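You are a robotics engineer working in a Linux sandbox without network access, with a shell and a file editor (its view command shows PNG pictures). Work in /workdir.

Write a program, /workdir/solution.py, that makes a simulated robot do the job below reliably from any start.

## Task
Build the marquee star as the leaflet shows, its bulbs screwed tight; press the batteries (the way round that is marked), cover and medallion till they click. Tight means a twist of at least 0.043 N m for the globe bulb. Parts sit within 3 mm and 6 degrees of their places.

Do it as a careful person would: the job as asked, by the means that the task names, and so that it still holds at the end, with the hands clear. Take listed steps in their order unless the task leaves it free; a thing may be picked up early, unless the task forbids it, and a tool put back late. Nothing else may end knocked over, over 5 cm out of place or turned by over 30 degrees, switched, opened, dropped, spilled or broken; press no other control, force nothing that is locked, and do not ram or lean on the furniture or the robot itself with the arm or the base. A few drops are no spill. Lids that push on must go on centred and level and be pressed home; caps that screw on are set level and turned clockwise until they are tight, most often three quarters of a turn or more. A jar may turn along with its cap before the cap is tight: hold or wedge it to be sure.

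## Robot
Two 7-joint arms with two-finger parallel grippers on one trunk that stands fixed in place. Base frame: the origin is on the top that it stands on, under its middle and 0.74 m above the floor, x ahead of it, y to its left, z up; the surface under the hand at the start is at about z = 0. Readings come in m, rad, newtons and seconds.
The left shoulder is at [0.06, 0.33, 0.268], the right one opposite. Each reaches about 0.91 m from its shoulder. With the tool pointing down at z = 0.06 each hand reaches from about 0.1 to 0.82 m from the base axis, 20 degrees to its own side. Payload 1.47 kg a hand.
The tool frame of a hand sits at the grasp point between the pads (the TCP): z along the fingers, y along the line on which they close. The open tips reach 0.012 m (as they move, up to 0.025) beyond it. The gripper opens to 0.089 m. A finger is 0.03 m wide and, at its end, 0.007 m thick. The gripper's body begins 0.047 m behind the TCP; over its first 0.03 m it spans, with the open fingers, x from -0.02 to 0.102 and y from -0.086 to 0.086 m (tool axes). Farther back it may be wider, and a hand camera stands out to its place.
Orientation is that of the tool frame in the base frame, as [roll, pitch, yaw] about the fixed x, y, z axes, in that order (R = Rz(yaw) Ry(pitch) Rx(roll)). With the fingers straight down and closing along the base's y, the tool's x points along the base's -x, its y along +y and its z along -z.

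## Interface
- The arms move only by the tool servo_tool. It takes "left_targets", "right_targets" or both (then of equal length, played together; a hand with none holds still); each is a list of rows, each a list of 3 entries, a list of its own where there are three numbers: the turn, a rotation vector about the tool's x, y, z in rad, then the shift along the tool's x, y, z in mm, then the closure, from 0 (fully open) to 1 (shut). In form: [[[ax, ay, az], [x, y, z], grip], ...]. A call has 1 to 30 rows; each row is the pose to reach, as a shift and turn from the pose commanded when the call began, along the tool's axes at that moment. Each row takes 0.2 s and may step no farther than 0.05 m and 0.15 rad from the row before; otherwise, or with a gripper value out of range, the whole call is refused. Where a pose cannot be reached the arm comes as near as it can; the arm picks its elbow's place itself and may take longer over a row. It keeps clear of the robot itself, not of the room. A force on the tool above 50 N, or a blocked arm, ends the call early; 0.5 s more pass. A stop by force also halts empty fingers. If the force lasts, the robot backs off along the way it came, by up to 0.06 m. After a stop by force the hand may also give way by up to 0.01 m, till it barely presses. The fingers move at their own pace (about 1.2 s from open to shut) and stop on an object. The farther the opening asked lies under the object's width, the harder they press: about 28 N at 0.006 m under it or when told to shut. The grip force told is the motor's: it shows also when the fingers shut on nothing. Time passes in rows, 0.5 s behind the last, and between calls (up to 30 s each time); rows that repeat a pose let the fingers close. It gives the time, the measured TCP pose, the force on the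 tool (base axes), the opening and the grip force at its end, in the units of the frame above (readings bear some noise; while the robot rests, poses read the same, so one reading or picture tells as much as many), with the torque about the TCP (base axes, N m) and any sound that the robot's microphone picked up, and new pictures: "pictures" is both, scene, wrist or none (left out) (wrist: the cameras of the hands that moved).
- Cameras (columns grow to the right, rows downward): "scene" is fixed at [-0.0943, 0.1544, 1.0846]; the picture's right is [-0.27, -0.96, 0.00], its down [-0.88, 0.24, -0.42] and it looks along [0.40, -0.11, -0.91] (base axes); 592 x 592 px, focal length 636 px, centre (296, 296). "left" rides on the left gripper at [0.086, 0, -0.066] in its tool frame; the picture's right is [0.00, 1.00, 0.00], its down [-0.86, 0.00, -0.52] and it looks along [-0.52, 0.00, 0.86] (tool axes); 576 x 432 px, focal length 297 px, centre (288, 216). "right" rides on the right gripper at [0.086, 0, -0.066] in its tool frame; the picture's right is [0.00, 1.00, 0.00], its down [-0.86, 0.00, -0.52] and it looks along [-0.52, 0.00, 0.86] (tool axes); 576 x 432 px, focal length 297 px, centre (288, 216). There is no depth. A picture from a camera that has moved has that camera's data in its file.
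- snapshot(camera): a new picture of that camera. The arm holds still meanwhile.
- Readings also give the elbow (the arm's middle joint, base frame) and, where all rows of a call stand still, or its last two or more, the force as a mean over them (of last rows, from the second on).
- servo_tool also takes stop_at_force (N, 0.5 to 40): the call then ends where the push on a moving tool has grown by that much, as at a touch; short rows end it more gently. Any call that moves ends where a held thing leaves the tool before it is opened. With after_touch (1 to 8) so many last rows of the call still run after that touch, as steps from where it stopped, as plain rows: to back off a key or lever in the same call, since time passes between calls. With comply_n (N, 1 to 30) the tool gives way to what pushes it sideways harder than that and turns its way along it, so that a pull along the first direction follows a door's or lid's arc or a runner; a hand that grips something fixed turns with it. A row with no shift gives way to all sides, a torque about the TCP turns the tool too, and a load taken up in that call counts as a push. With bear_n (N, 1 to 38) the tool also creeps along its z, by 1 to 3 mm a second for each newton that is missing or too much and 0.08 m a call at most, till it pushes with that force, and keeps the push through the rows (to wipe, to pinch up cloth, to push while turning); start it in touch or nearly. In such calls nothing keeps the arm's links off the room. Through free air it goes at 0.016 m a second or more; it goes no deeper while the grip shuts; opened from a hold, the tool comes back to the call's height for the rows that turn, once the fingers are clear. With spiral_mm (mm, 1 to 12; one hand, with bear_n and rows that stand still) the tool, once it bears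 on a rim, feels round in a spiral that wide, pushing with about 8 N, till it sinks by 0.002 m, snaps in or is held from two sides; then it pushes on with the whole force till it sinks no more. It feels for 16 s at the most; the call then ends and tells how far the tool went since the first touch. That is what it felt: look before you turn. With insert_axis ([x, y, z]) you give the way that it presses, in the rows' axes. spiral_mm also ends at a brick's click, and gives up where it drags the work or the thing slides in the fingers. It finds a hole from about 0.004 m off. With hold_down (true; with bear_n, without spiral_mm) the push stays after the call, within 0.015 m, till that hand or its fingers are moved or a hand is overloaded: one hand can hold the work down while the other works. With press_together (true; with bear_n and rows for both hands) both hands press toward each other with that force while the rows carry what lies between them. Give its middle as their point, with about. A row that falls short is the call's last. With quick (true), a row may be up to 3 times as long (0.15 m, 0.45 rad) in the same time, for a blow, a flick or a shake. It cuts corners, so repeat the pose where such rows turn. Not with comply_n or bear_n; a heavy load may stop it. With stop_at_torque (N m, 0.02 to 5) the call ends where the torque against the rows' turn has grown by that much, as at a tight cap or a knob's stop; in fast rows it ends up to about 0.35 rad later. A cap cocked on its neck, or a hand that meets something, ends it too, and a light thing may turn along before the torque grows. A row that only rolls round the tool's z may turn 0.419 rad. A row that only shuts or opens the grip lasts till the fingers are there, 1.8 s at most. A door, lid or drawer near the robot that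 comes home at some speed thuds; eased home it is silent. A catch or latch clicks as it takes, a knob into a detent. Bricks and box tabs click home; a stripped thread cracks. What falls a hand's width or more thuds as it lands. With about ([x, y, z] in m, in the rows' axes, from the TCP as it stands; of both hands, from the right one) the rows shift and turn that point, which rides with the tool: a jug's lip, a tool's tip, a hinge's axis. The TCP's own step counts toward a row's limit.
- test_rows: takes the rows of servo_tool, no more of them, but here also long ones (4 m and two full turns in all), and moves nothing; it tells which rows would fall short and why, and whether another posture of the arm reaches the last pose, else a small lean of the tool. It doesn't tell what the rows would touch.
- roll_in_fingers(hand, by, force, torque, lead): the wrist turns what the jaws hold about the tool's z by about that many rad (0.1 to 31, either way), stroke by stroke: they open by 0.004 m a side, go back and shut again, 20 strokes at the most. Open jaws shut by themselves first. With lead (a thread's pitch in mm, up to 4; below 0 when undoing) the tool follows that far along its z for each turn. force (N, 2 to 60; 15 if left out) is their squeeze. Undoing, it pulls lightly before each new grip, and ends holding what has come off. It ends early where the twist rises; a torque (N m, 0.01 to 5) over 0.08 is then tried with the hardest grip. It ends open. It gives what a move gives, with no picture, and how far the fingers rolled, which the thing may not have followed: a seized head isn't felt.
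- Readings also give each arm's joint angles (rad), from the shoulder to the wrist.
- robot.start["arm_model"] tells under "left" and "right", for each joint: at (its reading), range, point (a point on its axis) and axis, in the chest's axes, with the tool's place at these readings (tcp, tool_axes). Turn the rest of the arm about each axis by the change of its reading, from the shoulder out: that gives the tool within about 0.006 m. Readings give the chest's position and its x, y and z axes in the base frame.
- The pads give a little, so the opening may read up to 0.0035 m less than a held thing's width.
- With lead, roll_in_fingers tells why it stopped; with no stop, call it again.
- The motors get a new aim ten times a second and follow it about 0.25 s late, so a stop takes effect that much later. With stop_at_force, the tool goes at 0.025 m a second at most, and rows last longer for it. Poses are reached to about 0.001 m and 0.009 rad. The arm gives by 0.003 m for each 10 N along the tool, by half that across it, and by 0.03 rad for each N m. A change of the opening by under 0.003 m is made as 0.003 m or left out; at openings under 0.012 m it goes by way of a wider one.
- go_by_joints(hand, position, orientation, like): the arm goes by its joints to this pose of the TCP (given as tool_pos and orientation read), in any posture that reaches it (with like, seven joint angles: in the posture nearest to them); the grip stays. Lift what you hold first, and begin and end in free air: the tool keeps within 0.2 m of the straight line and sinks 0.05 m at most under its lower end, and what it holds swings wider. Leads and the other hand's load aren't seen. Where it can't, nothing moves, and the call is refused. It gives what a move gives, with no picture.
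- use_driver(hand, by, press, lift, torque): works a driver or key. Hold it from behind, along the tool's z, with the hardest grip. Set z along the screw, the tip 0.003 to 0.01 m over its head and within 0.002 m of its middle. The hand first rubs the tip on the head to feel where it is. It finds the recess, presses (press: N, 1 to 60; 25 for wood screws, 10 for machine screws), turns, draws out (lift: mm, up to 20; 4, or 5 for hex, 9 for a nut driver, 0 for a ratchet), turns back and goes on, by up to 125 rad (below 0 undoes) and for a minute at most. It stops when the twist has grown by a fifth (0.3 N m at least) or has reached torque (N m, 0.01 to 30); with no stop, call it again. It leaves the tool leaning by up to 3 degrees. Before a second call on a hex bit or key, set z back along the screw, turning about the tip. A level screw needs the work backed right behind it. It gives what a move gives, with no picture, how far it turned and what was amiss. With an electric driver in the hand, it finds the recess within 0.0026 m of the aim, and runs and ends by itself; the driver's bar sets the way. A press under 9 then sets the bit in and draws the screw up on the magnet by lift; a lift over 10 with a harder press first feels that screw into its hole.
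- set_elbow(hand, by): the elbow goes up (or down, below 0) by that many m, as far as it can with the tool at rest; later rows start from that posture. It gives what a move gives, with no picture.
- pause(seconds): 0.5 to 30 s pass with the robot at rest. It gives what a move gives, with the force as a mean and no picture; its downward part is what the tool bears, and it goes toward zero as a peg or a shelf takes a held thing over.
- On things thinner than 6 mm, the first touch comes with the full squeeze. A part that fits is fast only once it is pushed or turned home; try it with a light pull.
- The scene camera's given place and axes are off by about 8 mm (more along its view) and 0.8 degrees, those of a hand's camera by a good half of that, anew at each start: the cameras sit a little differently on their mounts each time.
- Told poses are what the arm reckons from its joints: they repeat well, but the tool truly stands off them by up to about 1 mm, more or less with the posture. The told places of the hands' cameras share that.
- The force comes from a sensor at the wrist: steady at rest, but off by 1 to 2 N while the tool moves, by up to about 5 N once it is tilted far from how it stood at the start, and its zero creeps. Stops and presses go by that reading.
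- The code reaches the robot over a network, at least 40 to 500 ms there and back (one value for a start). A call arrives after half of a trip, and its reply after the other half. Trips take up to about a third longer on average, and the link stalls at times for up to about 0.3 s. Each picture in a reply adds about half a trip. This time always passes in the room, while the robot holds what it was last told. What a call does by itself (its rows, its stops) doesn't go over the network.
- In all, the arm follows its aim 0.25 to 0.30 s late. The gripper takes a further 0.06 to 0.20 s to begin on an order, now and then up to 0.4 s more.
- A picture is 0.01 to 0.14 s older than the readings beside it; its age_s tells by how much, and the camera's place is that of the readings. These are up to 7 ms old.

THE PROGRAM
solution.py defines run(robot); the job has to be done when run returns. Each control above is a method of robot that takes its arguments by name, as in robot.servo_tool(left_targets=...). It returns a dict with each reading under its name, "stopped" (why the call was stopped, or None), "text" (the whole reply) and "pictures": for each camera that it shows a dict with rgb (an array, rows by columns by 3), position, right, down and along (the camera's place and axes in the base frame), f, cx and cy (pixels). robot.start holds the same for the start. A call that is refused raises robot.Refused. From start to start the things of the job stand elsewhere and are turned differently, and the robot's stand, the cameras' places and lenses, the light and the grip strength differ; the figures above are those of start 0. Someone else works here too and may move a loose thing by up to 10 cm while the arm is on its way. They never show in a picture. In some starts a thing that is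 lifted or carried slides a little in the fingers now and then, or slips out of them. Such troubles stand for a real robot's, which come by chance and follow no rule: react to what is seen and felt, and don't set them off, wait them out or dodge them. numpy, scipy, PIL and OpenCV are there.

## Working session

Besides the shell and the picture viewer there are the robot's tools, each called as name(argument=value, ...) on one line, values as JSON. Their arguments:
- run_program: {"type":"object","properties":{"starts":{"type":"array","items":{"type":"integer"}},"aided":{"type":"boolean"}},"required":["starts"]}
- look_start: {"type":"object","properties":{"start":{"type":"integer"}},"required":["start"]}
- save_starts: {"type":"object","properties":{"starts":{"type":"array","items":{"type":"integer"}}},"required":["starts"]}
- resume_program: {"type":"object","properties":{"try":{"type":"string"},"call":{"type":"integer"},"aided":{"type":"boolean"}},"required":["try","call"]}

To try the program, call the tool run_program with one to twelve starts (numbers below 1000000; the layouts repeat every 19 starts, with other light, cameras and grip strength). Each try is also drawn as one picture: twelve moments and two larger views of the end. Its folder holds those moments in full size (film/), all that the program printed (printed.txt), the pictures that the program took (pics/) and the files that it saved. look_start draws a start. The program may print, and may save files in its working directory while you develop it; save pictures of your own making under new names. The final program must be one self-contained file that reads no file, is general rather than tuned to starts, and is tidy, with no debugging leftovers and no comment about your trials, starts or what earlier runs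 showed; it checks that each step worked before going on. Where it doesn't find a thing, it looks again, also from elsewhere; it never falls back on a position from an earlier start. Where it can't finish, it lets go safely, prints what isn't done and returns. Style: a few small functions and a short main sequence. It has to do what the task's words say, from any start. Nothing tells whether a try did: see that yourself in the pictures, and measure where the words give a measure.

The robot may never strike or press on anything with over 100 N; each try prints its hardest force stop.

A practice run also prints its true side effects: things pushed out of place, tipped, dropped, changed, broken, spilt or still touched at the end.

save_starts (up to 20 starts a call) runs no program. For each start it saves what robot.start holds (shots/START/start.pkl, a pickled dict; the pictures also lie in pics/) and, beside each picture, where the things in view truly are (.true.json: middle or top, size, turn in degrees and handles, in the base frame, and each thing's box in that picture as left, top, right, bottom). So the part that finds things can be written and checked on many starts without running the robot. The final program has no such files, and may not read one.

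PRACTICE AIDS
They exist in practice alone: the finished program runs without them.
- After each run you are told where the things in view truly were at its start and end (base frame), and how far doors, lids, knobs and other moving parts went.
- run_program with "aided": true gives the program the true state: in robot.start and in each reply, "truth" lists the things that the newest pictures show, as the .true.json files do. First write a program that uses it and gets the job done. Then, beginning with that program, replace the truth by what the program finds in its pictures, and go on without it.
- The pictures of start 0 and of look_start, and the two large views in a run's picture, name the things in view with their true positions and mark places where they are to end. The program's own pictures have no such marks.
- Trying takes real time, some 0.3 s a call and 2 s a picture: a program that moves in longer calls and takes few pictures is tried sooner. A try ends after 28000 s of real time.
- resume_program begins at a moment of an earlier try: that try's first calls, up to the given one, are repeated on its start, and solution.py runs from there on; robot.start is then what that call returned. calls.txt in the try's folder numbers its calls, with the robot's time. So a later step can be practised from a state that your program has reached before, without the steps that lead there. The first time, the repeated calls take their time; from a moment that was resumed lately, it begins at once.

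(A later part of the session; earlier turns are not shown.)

```bash
cd /workdir && wc -l src/*.py && cat src/g_handling.py
```

```text
  137 src/a_geometry.py
  214 src/b_arm.py
  269 src/c_parts.py
  236 src/d_vision.py
  197 src/e_plan.py
  293 src/f_world.py
  315 src/g_handling.py
  193 src/h_job.py
 1854 total
# ---------------------------------------------------------------- picking and placing

HOVER = 0.07
MIDDLE = np.array([0.33, 0, 0])     # where both hands work best
EASY, FAIR = 3.5, 5.6   # the costs up to which a grip and its seat leave the arm ample and fair room
LYING = 1.97            # the angle from straight up of the stem of a bulb that rests on its globe and its tip


def standing(thing):
    return slant(thing.pose) < 0.45


def leaning(tilts, opening):
    """Tool poses, leaning back toward x by those angles, with the lowest part of the fingertips at the origin."""
    return (shift(z=(0.015 - 0.013 * abs(tilts)) * abs(np.sin(tilts))) @ turn(y=tilts) @ DOWN
            @ shift(x=0.013 * tilts, z=-fingertip(opening)))


def grips(thing):
    """Tool poses that grip the thing."""
    kind, stem = thing.kind, thing.pose[:3, 2]
    if kind is BULB:
        depth = shift(z=-kind.tips - fingertip(kind.width))
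        if standing(thing):
            return combine(aimed(frame(spot(thing.pose)) @ DOWN, stem), turn(z=around(12)), depth)
        yaws = np.array([0, .26, -.26, .52, -.52, .8, -.8, 1.57, -1.57, 2.35, -2.35, 2.75, -2.75, np.pi])
        tilts = np.array([-.25, 0, .25, .5, .65, .8, .95, 1.1])
        return combine(frame(spot(thing.pose)), turn(z=np.arctan2(-stem[1], -stem[0]) + yaws),
                       shift(z=0.006 * abs(np.sin(tilts))) @ turn(y=tilts), DOWN, depth)
    tilts = np.array([tilt for tilt in (0, .25, -.25, .5, -.5, .7, -.7, .9, -.9, 1.1, -1.1) if abs(tilt) <= kind.tilt])
    flat = thing.pose if slant(kind.rest) < 0.1 else thing.pose @ kind.rest     # on edge, it is gripped as if upright
    along = (0, 0.007, -0.007, 0.014, -0.014) if kind is BATTERY else 0
    return combine(flat, shift(z=kind.tips), turn(z=around(kind.ways)), shift(x=along), leaning(tilts, kind.width))


def cramped_grips(thing):
    """Many more grips, a little off centre, shallower or askew, for a thing that has little room round it."""
    poses, middle = np.resize(grips(thing), (1500, 4, 4)), shift(z=fingertip(thing.kind.width) + min(0, thing.kind.tips))
    along, deeper, roll, yaw = (np.random.default_rng(0).uniform(-1, 1, (1500, 4)) * thing.kind.leeway).T
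    return poses @ middle @ turn(x=roll, z=yaw) @ shift(x=along, z=deeper) @ inv(middle)


def approach(grip, height=HOVER):
    """The tool pose that much higher than the grip, on the way in to it: midway between straight down and straight ahead."""
    back = height / (1 + np.cos(slant(grip)))
    return shift(z=back) @ grip @ shift(z=-back)


def seat_costs(world, arm, thing, tools):
    return rate(world, arm, tools, thing.kind.width + 0.008, [thing], shift(z=HOVER) @ tools) + 0.6 * slant(tools) ** 2


def best_grip(world, thing, seats, poses, opening, limit):
    """The arm, the grip and the opening that best take the thing to one of the seats; None if all cost over the limit."""
    if thing.kind is BULB:
        poses = poses[hand_clearance(poses, BULB.width + 0.004, spheres(thing.solid()[2:]), np.zeros((0, 4))) > 0.001]
    if thing.kind is BULB and slant(seats[0]) < 0.45:      # to find a hole, the camera has to see the stem
        poses = poses[unit(spot(poses @ CAMERA) - spot(thing.pose)) @ thing.pose[:3, 2] > -0.75]
    if thing.kind is COVER and spot(seats)[0, 2] > 0.005:  # in the shell there is room for fingers only at its skirts
        poses = poses[abs(poses[:, :3, 1] @ thing.pose[:3, 1]) > 0.5]
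    tools = (seats @ inv(thing.pose))[None] @ poses[:, None]
    least, options = slant(tools).min(1, initial=np.pi), []
    for arm in world.arms:
        costs = rate(world, arm, poses, opening, [thing], approach(poses)) + 0.5 * ~arm.is_at(approach(poses))
        costs += 20 * norm((spot(poses) - spot(thing.pose))[:, :2], axis=1)
        options += [(costs[i] + 0.7 * least[i] + 1.2 * least[i] ** 2, costs[i], arm, i) for i in np.flatnonzero(costs < limit)]
    found = []
    for bound, cost, arm, index in sorted(options, key=lambda option: option[0])[:150]:
        if len(found) == 8 or bound > limit or any(total < bound + 0.2 for total, _ in found):
            break
        cost += seat_costs(world, arm, thing, tools[index]).min()
        if cost < limit:
            found.append((cost, (arm, poses[index], opening)))
    return min(found, key=lambda entry: entry[0])[1] if found else None


def choose(world, thing, seats, limit):
    choice = best_grip(world, thing, seats, grips(thing), thing.kind.width + 0.014, limit)
    if choice or limit <= EASY:
        return choice
    return best_grip(world, thing, seats, cramped_grips(thing), thing.kind.width + 0.009, limit)


def close_on(world, arm, thing, grip):
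    """Goes straight in to the grip and shuts the fingers if the thing is still there; else comes back out."""
    opening, expected = arm.opening, thing.pose
    arm.reach(approach(grip, 0.045))
    blocked = arm.move(grip, pace=0.005, stop_at_force=4)
    if recognise(world, thing, world.look(arm)) and not thing.has_left(expected) and not blocked:
        arm.set_opening(0)
        if abs(arm.width - thing.kind.width) < 0.003:
            hold = inv(arm.pose) @ thing.pose
            arm.load, arm.clicked, world.other(arm).clicked = thing, False, False
            arm.gripped = arm.hold = shift(y=-hold[1, 3]) @ hold
            world.handled.add(thing.kind)
            return True
        arm.set_opening(opening)
    arm.reach(approach(grip))
    return False


def grasp(world, thing, seats, limit=np.inf):
    """Grips the thing so that it can go on to one of the seats; returns the arm, or None if there is no such grip."""
    seen = False
    for _ in range(12):
        choice = choose(world, thing, seats, limit)
        if choice is None:
            break
        arm, grip, opening, expected = *choice, thing.pose
        ready = seen and arm.is_at(approach(grip))
        arm.set_opening(opening)
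        if travel(world, arm, approach(grip), grip):
            if ready and close_on(world, arm, thing, grip):
                return arm
            locate(world, arm, thing)
            seen = True
            if ready and not thing.has_left(expected):
                arm.barred.append(grip)
    return None


def lift(arm):
    """Lifts the load clear: straight out of a hole, else back the way that the hand came."""
    start = arm.aim
    arm.reach(shift(z=0.012) @ start, pace=0.004, stop_at_force=8)
    arm.reach(approach(start))


def line_up(world, arm, base, seats):
    """Brings the load just over the best of the seats, which are given in the base's frame; returns that seat.

    The load may hide the base there; then the hand looks at the base from aside once.
    """
    located = False
    for _ in range(6):
        tools = base.pose @ seats @ inv(arm.hold)
        costs = seat_costs(world, arm, arm.load, tools) + 0.5 * ~arm.is_at(shift(z=HOVER) @ tools)
        seat = seats[travel_to_first(world, arm, tools, cheapest(costs), HOVER)]
        if not recognise(world, base, world.look(arm)) and not located:
            locate(world, arm, base)
        located, tool = True, base.pose @ seat @ inv(arm.hold)
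        if arm.is_at(shift(z=HOVER) @ tool):
            arm.reach(shift(z=HOVER) @ tool)
            arm.reach(shift(z=0.02) @ tool, pace=0.005, stop_at_force=4)
            recognise(world, base, world.look(arm))
            if apart(tool, base.pose @ seat @ inv(arm.hold), 0.06) < 0.006:
                return seat
            arm.reach(shift(z=HOVER) @ tool)
    raise Setback(f"can't line the {arm.load.kind.name} up")


def lower(arm, pose):
    """Lowers the load onto the pose until it touches; returns how high over it that was."""
    tool = pose @ inv(arm.hold) @ inv(arm.pose) @ arm.aim
    if not arm.move(shift(z=0.015) @ tool, pace=0.005, stop_at_force=3):
        arm.move(shift(z=-0.007) @ tool, pace=0.0015, stop_at_force=3)
    arm.check_load()
    arm.load.pose = arm.pose @ arm.hold
    return spot(arm.load.pose)[2] - spot(pose)[2]


def feel_in(arm):
    """Bears on the load where it has touched and feels round until it slides in; returns how far it sank."""
    start = arm.pose
    arm.play(np.tile(arm.aim, (5, 1, 1)), bear_n=8, spiral_mm=2.5, insert_axis=list(-arm.aim[2, :3]))
    arm.check_load()
    arm.aim, arm.load.pose = arm.pose, arm.pose @ arm.hold
    return spot(start)[2] - spot(arm.pose)[2]


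def set_in(world, arm, base, seats, slack):
    """Sets the load into one of the seats; a touch more than the slack over it, or none, means that it has missed.

    After a miss it tries a little to each side or, with the snug medallion, feels round; and then it looks again.
    """
    snug = arm.load.kind is MEDALLION
    for _ in range(4):
        seat = line_up(world, arm, base, seats)
        for offset in [np.zeros(3), *ring(0.0016, 0, 5)[[0, 2, 4, 1, 3]]][:1 if snug else 6]:
            height = lower(arm, frame(offset) @ base.pose @ seat)
            if snug and height > slack:
                height -= feel_in(arm)
            if -0.0055 < height < slack:
                return seat
            arm.rise(max(0.006, 0.018 - height))
            if height < 0:
                break
        arm.rise(HOVER - 0.018)
    raise Setback(f"the {arm.load.kind.name} does not go into its place")


def release(arm):
    thing, arm.load = arm.load, None
    if thing.kind is not BULB:
        thing.pose = level(thing.pose, spot(thing.pose)[2])
    arm.set_opening(thing.kind.width + 0.008)
    arm.rise(0.06)


def free_spots(world, thing, rests):
    """Poses, spread over clear parts of the table near its middle, in which the thing touches it when it is turned so."""
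    points, solid = world.on_table(0.03, MIDDLE, 0.6, 0.07), thing.kind.solid
    others = np.vstack([world.covered, *(other.solid()[:, :3] for other in world.things if other is not thing)])
    room = KDTree(others[:, :2]).query(points[:, :2])[0] - norm(solid[:, :3], axis=1).max()
    costs = 0.06 * norm(points - MIDDLE, axis=1) - np.minimum(room, 0.04) + (room < min(0.02, room.max() - 0.005))
    costs += 0.02 * (points[:, 0] < 0.13)
    best = [spot(thing.pose)]
    for _ in range(7):
        costs += 0.04 * (norm((points - best[-1])[:, :2], axis=1) < 0.1)
        best.append(points[costs.argmin()])
    heights = np.maximum(0, (solid[:, 3] - apply(rests, solid[:, :3])[..., 2]).max(-1))
    return combine(frame(best[1:]), turn(z=around(8)), shift(z=heights) @ rests)


def handy_first(world, kind, spots, order, seats):
    """The spots' numbers in that order, after those of a few from which a thing can be taken on to the seats."""
    def is_handy(there, limit):
        return best_grip(world, there, seats, grips(there), kind.width + 0.014, limit)

    limits = (EASY, FAIR, np.inf) if len(seats) else ()
    yield from islice((index for limit, index in product(limits, order) if is_handy(Thing(kind, spots[index]), limit)), 8)
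    yield from order


def set_down(world, arm, spots, seats=()):
    """Sets the load down on one of the spots; if it can, on one from which it can be taken on to the seats."""
    tools = spots @ inv(arm.hold)
    order = handy_first(world, arm.load.kind, spots, cheapest(seat_costs(world, arm, arm.load, tools)), seats)
    place = spots[travel_to_first(world, arm, tools, order, HOVER)]
    lower(arm, place)
    arm.load.pose = place
    release(arm)


def touch(world, base, pokes, part):
    """Brings shut fingers down until they touch, at the best of the poses in the base's frame; returns the arm."""
    tools = base.pose @ pokes
    costs = {arm: rate(world, arm, tools, 0, [part], shift(z=0.06) @ tools) + 0.5 * apart(arm.aim, tools, 0.3).clip(0, 1)
             for arm in world.arms}
    arm = min(costs, key=lambda hand: costs[hand].min())
    arm.set_opening(0)
    poke = pokes[travel_to_first(world, arm, tools, cheapest(costs[arm]), 0.06)]
    recognise(world, base, world.look(arm))
    arm.reach(shift(z=0.012) @ base.pose @ poke)
    arm.move(shift(z=-0.008) @ base.pose @ poke, pace=0.0015, stop_at_force=3)
    return arm


def draw_in(world, face):
    """Hooks a fingertip into one of the face's holes and draws it nearer, if nothing lies in its way."""
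    pull = 0.05 * unit(MIDDLE - spot(face.pose))
    others = np.vstack([thing.solid() for thing in world.things if thing is not face])
    if (cdist(face.solid()[:, :3] + pull, others[:, :3]) - others[:, 3]).min() > 0.015:
        yaws = np.arctan2(pull[1], pull[0]) - heading(face.pose) + np.linspace(-0.6, 0.6, 9)
        hooks = combine(frame(SOCKETS), shift(z=0.004), turn(z=yaws), leaning(np.array([0.7, 0.85, 1.0]), 0))
        arm = touch(world, face, hooks, face)
        arm.move(frame(pull) @ arm.aim, pace=0.004, stop_at_force=8)
        arm.rise(HOVER)
        locate(world, arm, face)


def shift_one(world, things, seats, limit):
    """Moves one of the things to a better spot, a bulb with its stem lowered if it can; returns whether it moved one."""
    plans = [(thing, turn(y=min(LYING, np.pi - slant(thing.pose) + 1.1))) for thing in things if thing.kind is BULB]
    for thing, rest in plans + [(thing, frame(rotvec=rotvec(thing.pose))) for thing in things if not standing(thing)]:
        spots = free_spots(world, thing, rest)
        arm = grasp(world, thing, spots, limit)
        if arm:
            lift(arm)
            set_down(world, arm, spots, seats)
            return True
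    return False


def fetch(world, things, seats):
    """Picks up one of the things for one of the seats; one that lies awkwardly, by way of a better spot."""
    if not things:
        raise Setback("a part is missing")
    lying = things[0].kind is BULB and not standing(things[0])
    for limit in (EASY, FAIR) * lying + (np.inf,) * 3:
        for thing in things:
            arm = grasp(world, thing, seats, limit)
            if arm:
                lift(arm)
                return arm
        if not shift_one(world, things, seats, limit) and limit > FAIR:
            for thing in things:
                with suppress(Setback):
                    (draw_in if thing.kind is FACE else inspect)(world, thing)
    world.forget_barred()
    raise Setback(f"no hand can take the {things[0].kind.name} to its place")


def tip_over(world, thing, posture):
    """Lays a part down anew in a posture that is a quarter turn from its present one."""
    steps = thing.kind.rest @ turn(z=around(thing.kind.ways)) @ inv(posture.rest)
    spots = free_spots(world, Thing(posture, thing.pose), np.eye(4))
    arm = fetch(world, [thing], combine(spots, inv(steps)))
    step = steps[slant(inv(arm.hold @ steps)).argmin()]
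    arm.load = world.things[world.things.index(thing)] = Thing(posture, thing.pose @ step)
    arm.gripped = arm.hold = arm.hold @ step
    set_down(world, arm, spots, spots @ inv(posture.rest))


def set_upright(world):
    """Looks at the parts that may have fallen over, and turns them the right way up."""
    for kind in world.handled & POSTURES.keys():
        postures = POSTURES[kind]
        for thing in [thing for thing in world.things if thing.kind in postures]:
            examine(world, thing, kind)
        for posture, better in ((postures[2], postures[1]), (postures[1], kind)):
            for thing in world.all(posture):
                tip_over(world, thing, better)
```

```bash
cd /workdir && cat src/h_job.py && cat src/f_world.py
```

```text
# ---------------------------------------------------------------- the job

ATTEMPTS = 8
GIVE = 0.00015    # how far the tool gives sideways, for each newton
TIGHT = 0.085     # N m; twice the twist that is asked for
LEAD = 0.00033    # how far a bulb sinks, for each radian


def open_seats(shell, kind, turns):
    """The shell's empty seats for a kind of part, each at as many turns as the part may have there."""
    filled = np.array([(9, 9, 9), *map(spot, shell.seats(kind))])
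    return combine(SEATS[kind][cdist(spot(SEATS[kind]), filled).min(1) > 0.02], turn(z=around(turns)))


def put_in(world, kind, turns, slack):
    """Lays a loose part into the shell and lets go of it; returns the arm, the part and its seat."""
    seats = open_seats(world.shell, kind, turns)
    arm = fetch(world, world.all(kind), world.shell.pose @ seats)
    part, seat = arm.load, set_in(world, arm, world.shell, seats, slack)
    release(arm)
    return arm, part, seat


def mount(world, part, seat):
    world.things = [thing for thing in world.things if thing is not part]
    world.shell.mount(part.kind, seat)
    world.forget_barred()


def press_home(world, arm, part, seat, top):
    """Presses with shut fingers on the part's top, ever harder, until it clicks."""
    yaw = heading(arm.aim @ DOWN) - heading(world.shell.pose)
    pokes = frame(spot(seat) + (0, 0, top + fingertip(0))) @ turn(z=(yaw, yaw + np.pi)) @ DOWN
    arm = touch(world, world.shell, pokes, part)
    for force in (10, 16, 22, 28, 34):
        if not world.clicked():
            eased = shift(*GIVE * arm.force[:2]) @ arm.aim
            arm.play(np.tile(eased, (10, 1, 1)), bear_n=force)
    if world.clicked():
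        mount(world, part, seat)
    arm.rise(HOVER)
    if not world.clicked():
        raise Setback(f"the {part.kind.name} did not click")


def fit_battery(world):
    press_home(world, *put_in(world, BATTERY, 1, 0.009), top=0.007)


def fit_cover(world):
    for cover, yaw in product(world.all(COVER), around(4)):
        if open_ends([inspect(world, cover, yaw)], cover.pose) > 0.015:
            break
    press_home(world, *put_in(world, COVER, 2, 0.003), top=0.016)


def fit_face(world):
    mount(world, *put_in(world, FACE, 5, 0.003)[1:])


def fit_medallion(world):
    press_home(world, *put_in(world, MEDALLION, 20, 0.003), top=0.024)


def stand_bulb(world, arm=None):
    """Stands the bulb in the arm's hand, or else a lying one, in the holder, where it can be taken from straight above."""
    if not world.all(HOLDER):
        raise Setback("can't find the holder")
    holder = world.all(HOLDER)[0]
    taken = world.taken(BULB, arm and arm.load)
    stands = combine(STANDS[cdist(spot(holder.pose @ STANDS), taken).min(1) > 0.044], turn(z=around(12)))
    arm = arm or fetch(world, world.all(BULB), holder.pose @ stands)
    set_in(world, arm, holder, stands, 0.003)
    release(arm)


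def free_roll(world, arm, sense):
    """How far the tool can roll on in that sense, up to 2.8 rad."""
    rolls = np.arange(1, 29) * 0.1
    gaps = hand_clearance(arm.aim @ turn(z=sense * rolls), BULB.width + 0.012, world.obstacles(arm), world.bounds)
    blocked = (gaps < min(0.005, 0.8 * gaps[0])) | (abs(arm.joints[6] + arm.chain.roll_sense * sense * rolls) > 2.9)
    return rolls[blocked].min(initial=2.9) - 0.1


def turn_back(world, arm, socket):
    """Takes a new, upright grip on the bulb, at its middle and as far round as there is room."""
    arm.set_opening(BULB.width + 0.012)
    arm.aim = arm.pose
    arm.reach(socket @ turn(z=heading(inv(socket) @ arm.pose)) @ shift(z=-BULB.tips - fingertip(BULB.width)))
    arm.play(arm.aim @ turn(z=-free_roll(world, arm, -1) * np.arange(1, 9) / 8))
    arm.set_opening(0)
    if abs(arm.width - BULB.width) > 0.003:
        raise Setback("the bulb is not in its socket")


def screw_tight(world, arm, socket, brisk):
    """Turns the bulb clockwise, briskly by that angle and then bit by bit, until the twist is high; returns how far.

    A twist does not count while the fingers have crept down to where they may meet the shell's rim.
    """
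    twists, twist, turned = [arm.twist], 0.0, 0.0
    for _ in range(200):
        low = spot(arm.pose)[2] < spot(socket)[2] + 0.006
        if twist > TIGHT and not low:
            return turned
        if low or free_roll(world, arm, 1) < 0.4 or "out of reach" in arm.reply["text"]:
            turn_back(world, arm, socket)
        start, guard = arm.pose, {"stop_at_torque": 0.1} if brisk > turned + 0.3 else {}
        step = 0.04 if twist > 0.3 * TIGHT and not guard else 0.14
        angles = np.arange(step, max(step + 0.01, min(free_roll(world, arm, 1), brisk - turned) * bool(guard)), step)
        if arm.play(socket @ turn(z=angles) @ inv(socket) @ arm.aim, bear_n=3, **guard):
            brisk = 0
        turned += heading(inv(start) @ arm.pose)
        twist = arm.twist - np.median(twists)
        twists.append(arm.twist)
    raise Setback("the bulb does not get tight")


def fit_bulb(world):
    shell, seats = world.shell, open_seats(world.shell, BULB, 12)
    begun = [bulb for bulb in world.all(BULB) if norm(spot(shell.pose @ seats) - spot(bulb.pose), axis=1).min() < 0.014]
    arm = grasp(world, begun[0], begun[0].pose[None]) if begun else None
    if not begun:
        if not any(map(standing, world.all(BULB))):
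            stand_bulb(world)
        arm = fetch(world, list(filter(standing, world.all(BULB))), shell.pose @ seats)
        set_in(world, arm, shell, shift(z=0.0035) @ seats, 0.003)
    elif arm is None:
        raise Setback("no hand can take the bulb in the socket")
    bulb, arm.load = arm.load, None
    seat = seats[norm(spot(shell.pose @ seats) - spot(bulb.pose), axis=1).argmin()]
    world.things.remove(bulb)
    turned = screw_tight(world, arm, frame(spot(shell.pose @ seat)) @ DOWN, 0 if begun else 17)
    if min(spot(bulb.pose)[2], 0.069) - LEAD * turned > spot(seat)[2]:
        raise Setback("the bulb is stuck before it has sunk in")
    mount(world, bulb, shift(z=-0.0035) @ seat)
    arm.set_opening(BULB.width + 0.012)
    arm.rise(HOVER)


def put_away(world, arm):
    """Puts the load down: a bulb in the holder, else on a free spot, or at the worst on what is below."""
    kind = arm.load.kind
    with suppress(Setback):
        if kind is BULB:
            stand_bulb(world, arm)
    with suppress(Setback):
        if arm.holds():
            set_down(world, arm, free_spots(world, arm.load, turn(y=(LYING, 2.4)) if kind is BULB else np.eye(4)))
    for _ in range(10):
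        if arm.holds() and arm.move(shift(z=-0.05) @ arm.aim, pace=0.003, stop_at_force=3):
            release(arm)


def clear_hands(world):
    """Raises the hands and puts down what they still hold."""
    for arm in world.arms:
        if arm.load:
            arm.play(np.tile(arm.aim, (6, 1, 1)))
        if not arm.holds():
            arm.load = None
            arm.set_opening(arm.opening or arm.width + 0.012)
        if spot(arm.pose)[2] < 0.16:
            arm.move(shift(z=0.17 - spot(arm.pose)[2]) @ arm.aim, pace=0.005, stop_at_force=10)
        if arm.load:
            put_away(world, arm)


STEPS = {BATTERY: fit_battery, COVER: fit_cover, FACE: fit_face, BULB: fit_bulb, MEDALLION: fit_medallion}


def still_to_do(world):
    return [kind for kind in SEATS for _ in SEATS[kind][len(world.shell.seats(kind)) if world.shell else 0:]]


def run(robot):
    world, stations, failures = World(robot), SURVEY, []
    for arm in world.arms:
        arm.move(shift(z=max(0, 0.36 - spot(arm.pose)[2])) @ arm.pose)
    while still_to_do(world) and failures.count(len(still_to_do(world))) < ATTEMPTS:
        try:
            clear_hands(world)
            survey(world, stations)
            set_upright(world)
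            for kind in still_to_do(world):
                STEPS[kind](world)
        except (Setback, robot.Refused) as trouble:
            print("Setback:", trouble)
            stations = SURVEY + SECOND_LOOK
            failures.append(len(still_to_do(world)))
    with suppress(Setback, robot.Refused):
        clear_hands(world)
    print("Not done:", ", ".join(kind.name for kind in still_to_do(world)) or "nothing")
# ---------------------------------------------------------------- finding things

NEEDED = ((FACE, 1), (HOLDER, 1), (REST, 1), (BATTERY, 2), (COVER, 1), (MEDALLION, 1), (BULB, 5))
SURVEY = ((0.54, 0.15, 1.6, 0.13), (0.47, 0.16, 1.7, 0.6), (0.42, 0.28, 2.3, 0.6), (0.18, 0.15, -1.3, 0.4))
SECOND_LOOK = ((0.3, 0.08, -0.9, 0.0), (0.43, 0.1, 0.0, 0.3), (0.34, 0.26, 1.4, 0.45))


class World:
    """The arms and what is known to lie around them."""

    def __init__(self, robot):
        self.robot, self.arms = robot, [Arm(robot, "left"), Arm(robot, "right")]
        self.things, self.handled, self.table, self.covered, self.shell = [], set(), None, None, None
        self.bounds, self.beside = np.array([[0, 0, -1, -0.29]]), np.zeros((0, 4))
        self.random = np.random.default_rng(0)

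    def other(self, arm):
        return self.arms[1 - self.arms.index(arm)]

    def clicked(self):
        return any(arm.clicked for arm in self.arms)

    def forget_barred(self):
        for arm in self.arms:
            arm.barred.clear()

    def all(self, kind):
        return [thing for thing in self.things if thing.kind is kind]

    def obstacles(self, arm, ignore=(), parked=False):
        """Spheres to keep clear of, each with a margin: the robot won't go close to itself."""
        other = self.other(arm)
        robot = np.vstack([POST, arm.pedestal, other.body(PARKED if parked else other.joints)])
        things = [spheres(thing.solid()) for thing in self.things if thing not in (arm.load, *ignore)]
        return np.vstack([spheres(robot, 0.02), spheres(self.beside), *things])

    def on_table(self, step, centre=(0.4, 0), radius=1.0, margin=0.0):
        points = grid(*(middle + np.arange(-radius, radius, step) for middle in centre[:2]), 0)
        return points[(points[:, :2] @ self.table[:, :2].T + self.table[:, 2]).max(1) < -margin]

    def places(self, kind, centre=(0.4, 0), radius=1.1):
        """Where a loose thing may have its origin: on the table, on flat things or in a seat."""
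        points = self.on_table(kind.step, centre, radius, kind.margin)
        if kind not in (LEAFLET, SHELL, HOLDER, REST, FACE):
            flat = [thing.solid() for thing in self.things if thing.kind in (HOLDER, REST)]
            flat += [Thing(FACE, self.shell.pose @ seat).solid() for seat in self.shell.seats(FACE)]
            for solid in flat:
                gaps, nearest = KDTree(solid[:, :2]).query(points[:, :2], distance_upper_bound=0.007)
                points[np.isfinite(gaps), 2] = solid[nearest[np.isfinite(gaps)], 2]
        points[:, 2] += kind.height
        if kind is BULB:
            points = np.vstack([points, *(spot(holder.pose @ STANDS) for holder in self.all(HOLDER))])
        if kind in SEATS:
            points = np.vstack([points, spot(self.shell.pose @ SEATS[kind])])
        return points[norm(points[:, :2] - centre[:2], axis=1) < radius]

    def stance(self, globe):
        """The direction of the stem if a bulb with its globe there stands in the holder or in a socket."""
        seats = np.vstack([self.shell.pose @ SEATS[BULB], *(holder.pose @ STANDS for holder in self.all(HOLDER))])
        offsets = spot(seats) - globe
        for offset in offsets[(norm(offsets[:, :2], axis=1) < 0.014) & (abs(offsets[:, 2] + 0.001) < 0.007)]:
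            return unit(np.append(offset[:2] * ramp(norm(offset[:2]), 0.0015, 0.003), -0.028))
        return None

    def taken(self, kind, but=None):
        """The origins of the known things of a kind, loose or mounted."""
        return np.array([(9, 9, 9), *(spot(thing.pose) for thing in self.all(kind) if thing is not but),
                         *(spot(self.shell.pose @ seat) for seat in self.shell.seats(kind))])

    def mask(self, view):
        trunks = [arm.body(arm.joints)[:len(arm.pedestal) + UPPER_ARM] for arm in self.arms]
        view.hide_spheres(np.vstack([POST, *trunks]) - (0, 0, 0, 0.002))
        for leaflet in self.all(LEAFLET):
            view.hide(leaflet.solid()[:, :3])
        return view

    def look(self, arm):
        """A new picture. What the hand holds is measured in it and then masked."""
        view = View(self.robot.snapshot(camera=arm.name)["pictures"][arm.name], arm)
        if arm.load:
            measure_hold(arm, view)
            view.hide_spheres(arm.load.solid() + (0, 0, 0, 0.005))
        return self.mask(view)


def measure_hold(arm, view):
    """Finds how the load sits between the fingers now; it may have slid or swung since it was gripped."""
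    arm.check_load()
    kind, pose = arm.load.kind, arm.pose @ arm.gripped
    shape, spread = GLOBE_ALONE if kind is BULB else kind, (0.002, 0.0004, 0.002, 0.006, 0.06, 0.04)
    pose, support = refine([view], shape, pose, spread, arm.pose)
    if support < 0.8:
        spread = np.array([0.003, 0.0005, 0.004, 0.03, 0.08, 0.08]) * ((1, 1, 1, 0, 0, 0) if kind is BULB else 1)
        starts = nudged(arm.pose @ arm.hold, arm.pose, np.random.default_rng(0).normal(size=(40, 6)) * spread)
        fits = [refine([view], shape, start, spread, arm.pose, (12, 8, 5, 3, 2, 2)) for start in starts]
        slid, better = max(fits, key=lambda fit: fit[1] - 20 * apart(pose, fit[0]))
        if better > support + 0.1:
            pose, support, arm.gripped = slid, better, inv(arm.pose) @ slid
    if support < 0.35:
        raise Setback(f"can't make out the {kind.name} in the fingers")
    if kind is BULB:
        pose = held_stem(view, pose)
    arm.load.pose, arm.hold = pose, inv(arm.pose) @ pose


def oriented(views, thing, pose):
    """Of the poses with that outline, the one whose marks show, or else the nearest to the thing's last one."""
    twins = pose @ thing.kind.twins
    scores = np.maximum(likeness(views, thing.marks, twins), 0.55) if thing.marks else 0
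    return twins[np.argmax(scores - 0.01 * norm(rotvec(inv(thing.pose) @ twins), axis=1))]


def outline(world, views, thing, pose, doubt):
    """Fits the thing's edges near the pose; returns the pose and the share of the edges that agree."""
    kind = thing.kind
    if kind is BULB:
        pose, support = refine(views, GLOBE_ALONE, pose, (doubt, doubt, 0.001, 0, 0, 0), reaches=(10, 6, 3, 2))
        stem = world.stance(spot(pose))
        if stem is None:
            lying = DIRECTIONS[DIRECTIONS[:, 2] > -0.72]
            unlikely = 0.1 * abs(lying[:, 2] + 0.39).clip(0, 0.8) + 0.06 * norm(lying - thing.pose[:3, 2], axis=1)
            pose = find_stem(views, pose, lying, -unlikely)
            stem = pose[:3, 2]
        return pointing(spot(pose), stem), support
    spread = (doubt, doubt, 0.0007, 0.003, 0.003, 0.1 * (kind is not MEDALLION))
    fitted, support = refine(views, kind, pose, spread, reaches=(12, 8, 5, 3, 2, 2))
    if kind is BATTERY:
        rough = settle(views, kind.probes, pose, (doubt, doubt, 0, 0, 0, 0.1))[0]
        rough = level(refine(views, WRAPPER, rough, spread, reaches=(12, 8, 5))[0], spot(pose)[2])
        fits = (fitted, support), refine(views, kind, rough, spread, reaches=(3, 2, 2))
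        fitted, support = max(fits, key=lambda fit: fit[1] + likeness(views, kind.probes, fit[0]))
    if kind is COVER and spot(pose)[2] < 0.003 and open_ends(views, fitted) < -0.015:
        fitted, support = refine(views, kind, fitted @ turn(z=np.pi / 2), spread)
    return level(fitted, spot(pose)[2]), support


def recognise(world, thing, view):
    """Finds the thing in the view, where it was or up to 0.14 m from there; returns whether it did."""
    pose, support = outline(world, [view], thing, thing.pose, 0.004)
    if support < 0.6:
        found = search([view], thing.kind, world.places(thing.kind, spot(thing.pose), 0.14), 1, world.taken(thing.kind, thing))
        for guess, score in (entry for entry in found if entry[1] > 0.5):
            other, better = outline(world, [view], thing, oriented([view], thing, guess), 0.004)
            if better > support and (norm(spot(other) - spot(thing.pose)) < 0.02 or better > 0.7 and score > 0.65):
                pose, support = other, better
    if support >= 0.55:
        thing.pose = pose
    return support >= 0.55


def locate(world, arm, thing):
    """Looks at the thing from where the hand is, then from higher up and other sides; returns the view."""
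    yaw = heading(arm.pose @ DOWN)
    for height, around_by in ((0.16, 0), (0.22, 2.1), (0.22, -2.1), (None, None)):
        view = world.look(arm)
        if recognise(world, thing, view):
            return view
        if height:
            vantage(world, arm, spot(thing.pose), height, yaw + around_by)
    raise Setback(f"the {thing.kind.name} is not where it was")


def go_close(world, thing, yaw):
    """Takes a hand close to the thing, for a slanting view if it can get there; returns the arm."""
    arms = sorted(world.arms, key=lambda arm: abs(norm(spot(thing.pose) - arm.chain.shoulder) - 0.5))
    for tilts, arm in product(((0, -0.3), (0.3, 0.6)), arms):
        with suppress(Setback):
            vantage(world, arm, spot(thing.pose @ shift(z=thing.kind.rest[2, 3])), 0.08, heading(thing.pose) + yaw, tilts)
            return arm
    raise Setback(f"can't get a look at the {thing.kind.name}")


def inspect(world, thing, yaw=0.0):
    return locate(world, go_close(world, thing, yaw), thing)


def look_around(world, stations):
    views = []
    for arm, side in zip(world.arms, (1, -1)):
        for x, y, yaw, lean in stations:
            pose = viewpoint((x, side * y, 0.5), side * yaw, lean)
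            if travel(world, arm, pose, pose):
                views.append(world.look(arm))
    return views


def find_one(world, views, kind):
    found = search(views, kind, world.places(kind), 4)
    if not found or found[0][1] < 0.6:
        raise Setback(f"can't find the {kind.name}")
    return found[0][0]


def fence(world, top, axes):
    """Keeps the arms off the wall behind the table, its rail, and whatever stands on the tables to either side."""
    back, low, high = axes[:, 0], (top @ axes).min(0), (top @ axes).max(0)
    world.bounds = np.array([[0, 0, -2, -0.002], [-1, 0, 0, 0.36], [*back, high[0] + 0.025], [*back[:2], -0.12, high[0] - 0.031]])
    beyond = np.array([0.115, 0.2, 0.29])
    block = grid(np.arange(low[0], high[0], 0.06), np.r_[low[1] - beyond, high[1] + beyond], (0.03, 0.12, 0.21))
    world.beside = spheres(block @ axes.T, 0.07)


def find_room(world, views):
    """Finds the table and the leaflet, which stands at its back."""
    x, y = np.arange(-0.3, 1.1, 0.01), np.arange(-1, 1, 0.01)
    cells = grid(x, y, 0)
    green = share(views, "table", cells).reshape(len(y), len(x)) > 0.6
    labels = ndimage.label(ndimage.binary_opening(green, iterations=2))[0].ravel()
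    top = cells[labels == np.bincount(labels)[1:].argmax() + 1]
    world.table, world.covered = ConvexHull(top[:, :2]).equations, cells[~green.ravel()]
    leaflet = find_one(world, views, LEAFLET)
    world.things = [Thing(LEAFLET, leaflet)]
    axes = (leaflet @ turn(z=np.linspace(-0.45, 0.45, 91)))[:, :3, :3]
    fence(world, top, axes[np.ptp(top @ axes[..., :2], axis=1).prod(1).argmin()])
    for view in views:
        world.mask(view)


def find_shell(world, views):
    pose = find_one(world, views, SHELL)
    world.shell = world.shell or Thing(SHELL, pose)
    world.shell.pose = oriented(views, world.shell, pose)
    world.things = [*world.all(LEAFLET), world.shell]


def candidates(world, views, kind, count):
    """Things of a kind with how well their colours and edges fit; if it has been handled, also fallen over."""
    for posture in POSTURES.get(kind, [kind]) if kind in world.handled else [kind]:
        for pose, _ in search(views, posture, world.places(posture), count, world.taken(kind)):
            for guess in [oriented(views, Thing(kind, pose), pose)] if posture is kind else pose @ turn(z=around(4)):
                thing, score = Thing(posture, guess), likeness(views, posture.probes, guess)
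                if score > 0.62:
                    thing.pose, support = outline(world, views, thing, guess, 0.003) if kind.edges else (guess, 0.55)
                    yield score + support / 2, thing


def find_best(world, views, kind, count):
    ranked = sorted(candidates(world, views, kind, count) if count else [], key=lambda entry: -entry[0])
    return [thing for merit, thing in ranked[:count] if merit > 1]


def find_parts(world, views):
    """Finds what is still loose; returns whether all of it was found."""
    world.things, complete = [*world.all(LEAFLET), world.shell], True
    for kind, count in NEEDED:
        count -= len(world.shell.seats(kind))
        found = find_best(world, views, kind, count)
        world.things += found
        complete &= len(found) == count
    return complete


def examine(world, thing, kind):
    """Tells from close by which way up a part of that kind lies."""
    views = [world.look(go_close(world, thing, yaw)) for yaw in around(4)]
    world.things.remove(thing)
    world.things += find_best(world, views, kind, 1) or [thing]


def calibrate(world, arm):
    """Finds how the arm's camera really sits, from views of the shell's rim with the wrist turned."""
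    shell, views = world.shell, []
    first = np.arctan2(*(spot(shell.pose) - arm.chain.shoulder)[1::-1])
    for yaw, height in zip(first + np.array([0.7, 2.3, 3.9, 5.5]), (0.17, 0.11, 0.17, 0.11)):
        vantage(world, arm, spot(shell.pose @ shift(z=0.042)), height, yaw)
        views.append(world.look(arm))
    guess = settle(views, SHELL.probes, shell.pose, (0.008, 0.008, 0, 0, 0, 0.05))[0]

    def placed(change):
        return guess @ frame((*change[6:8], 0), (0, 0, change[8]))

    change, support = fit_edges(
        views, SHELL, lambda change: [inv(view.told @ frame(change[:3], change[3:6])) @ placed(change) for view in views],
        (*[0.005] * 3, *[0.012] * 3, 0.006, 0.006, 0.05), (20, 14, 10, 7, 5, 3, 2, 2))
    if support < 0.7:
        raise Setback("the views of the shell don't agree")
    arm.mount, arm.doubt = frame(change[:3], change[3:6]), 0.001
    shell.pose = oriented(views, shell, placed(change))


def survey(world, stations):
    """Finds everything anew with the hands' cameras; the first time, also calibrates them."""
    views = look_around(world, stations)
    if not world.all(LEAFLET):
        find_room(world, views)
    find_shell(world, views)
    for arm in reversed(world.arms):
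        if arm.doubt > 0.001:
            calibrate(world, arm)
    if not find_parts(world, views) and stations == SURVEY:
        find_parts(world, views + look_around(world, SECOND_LOOK))
```

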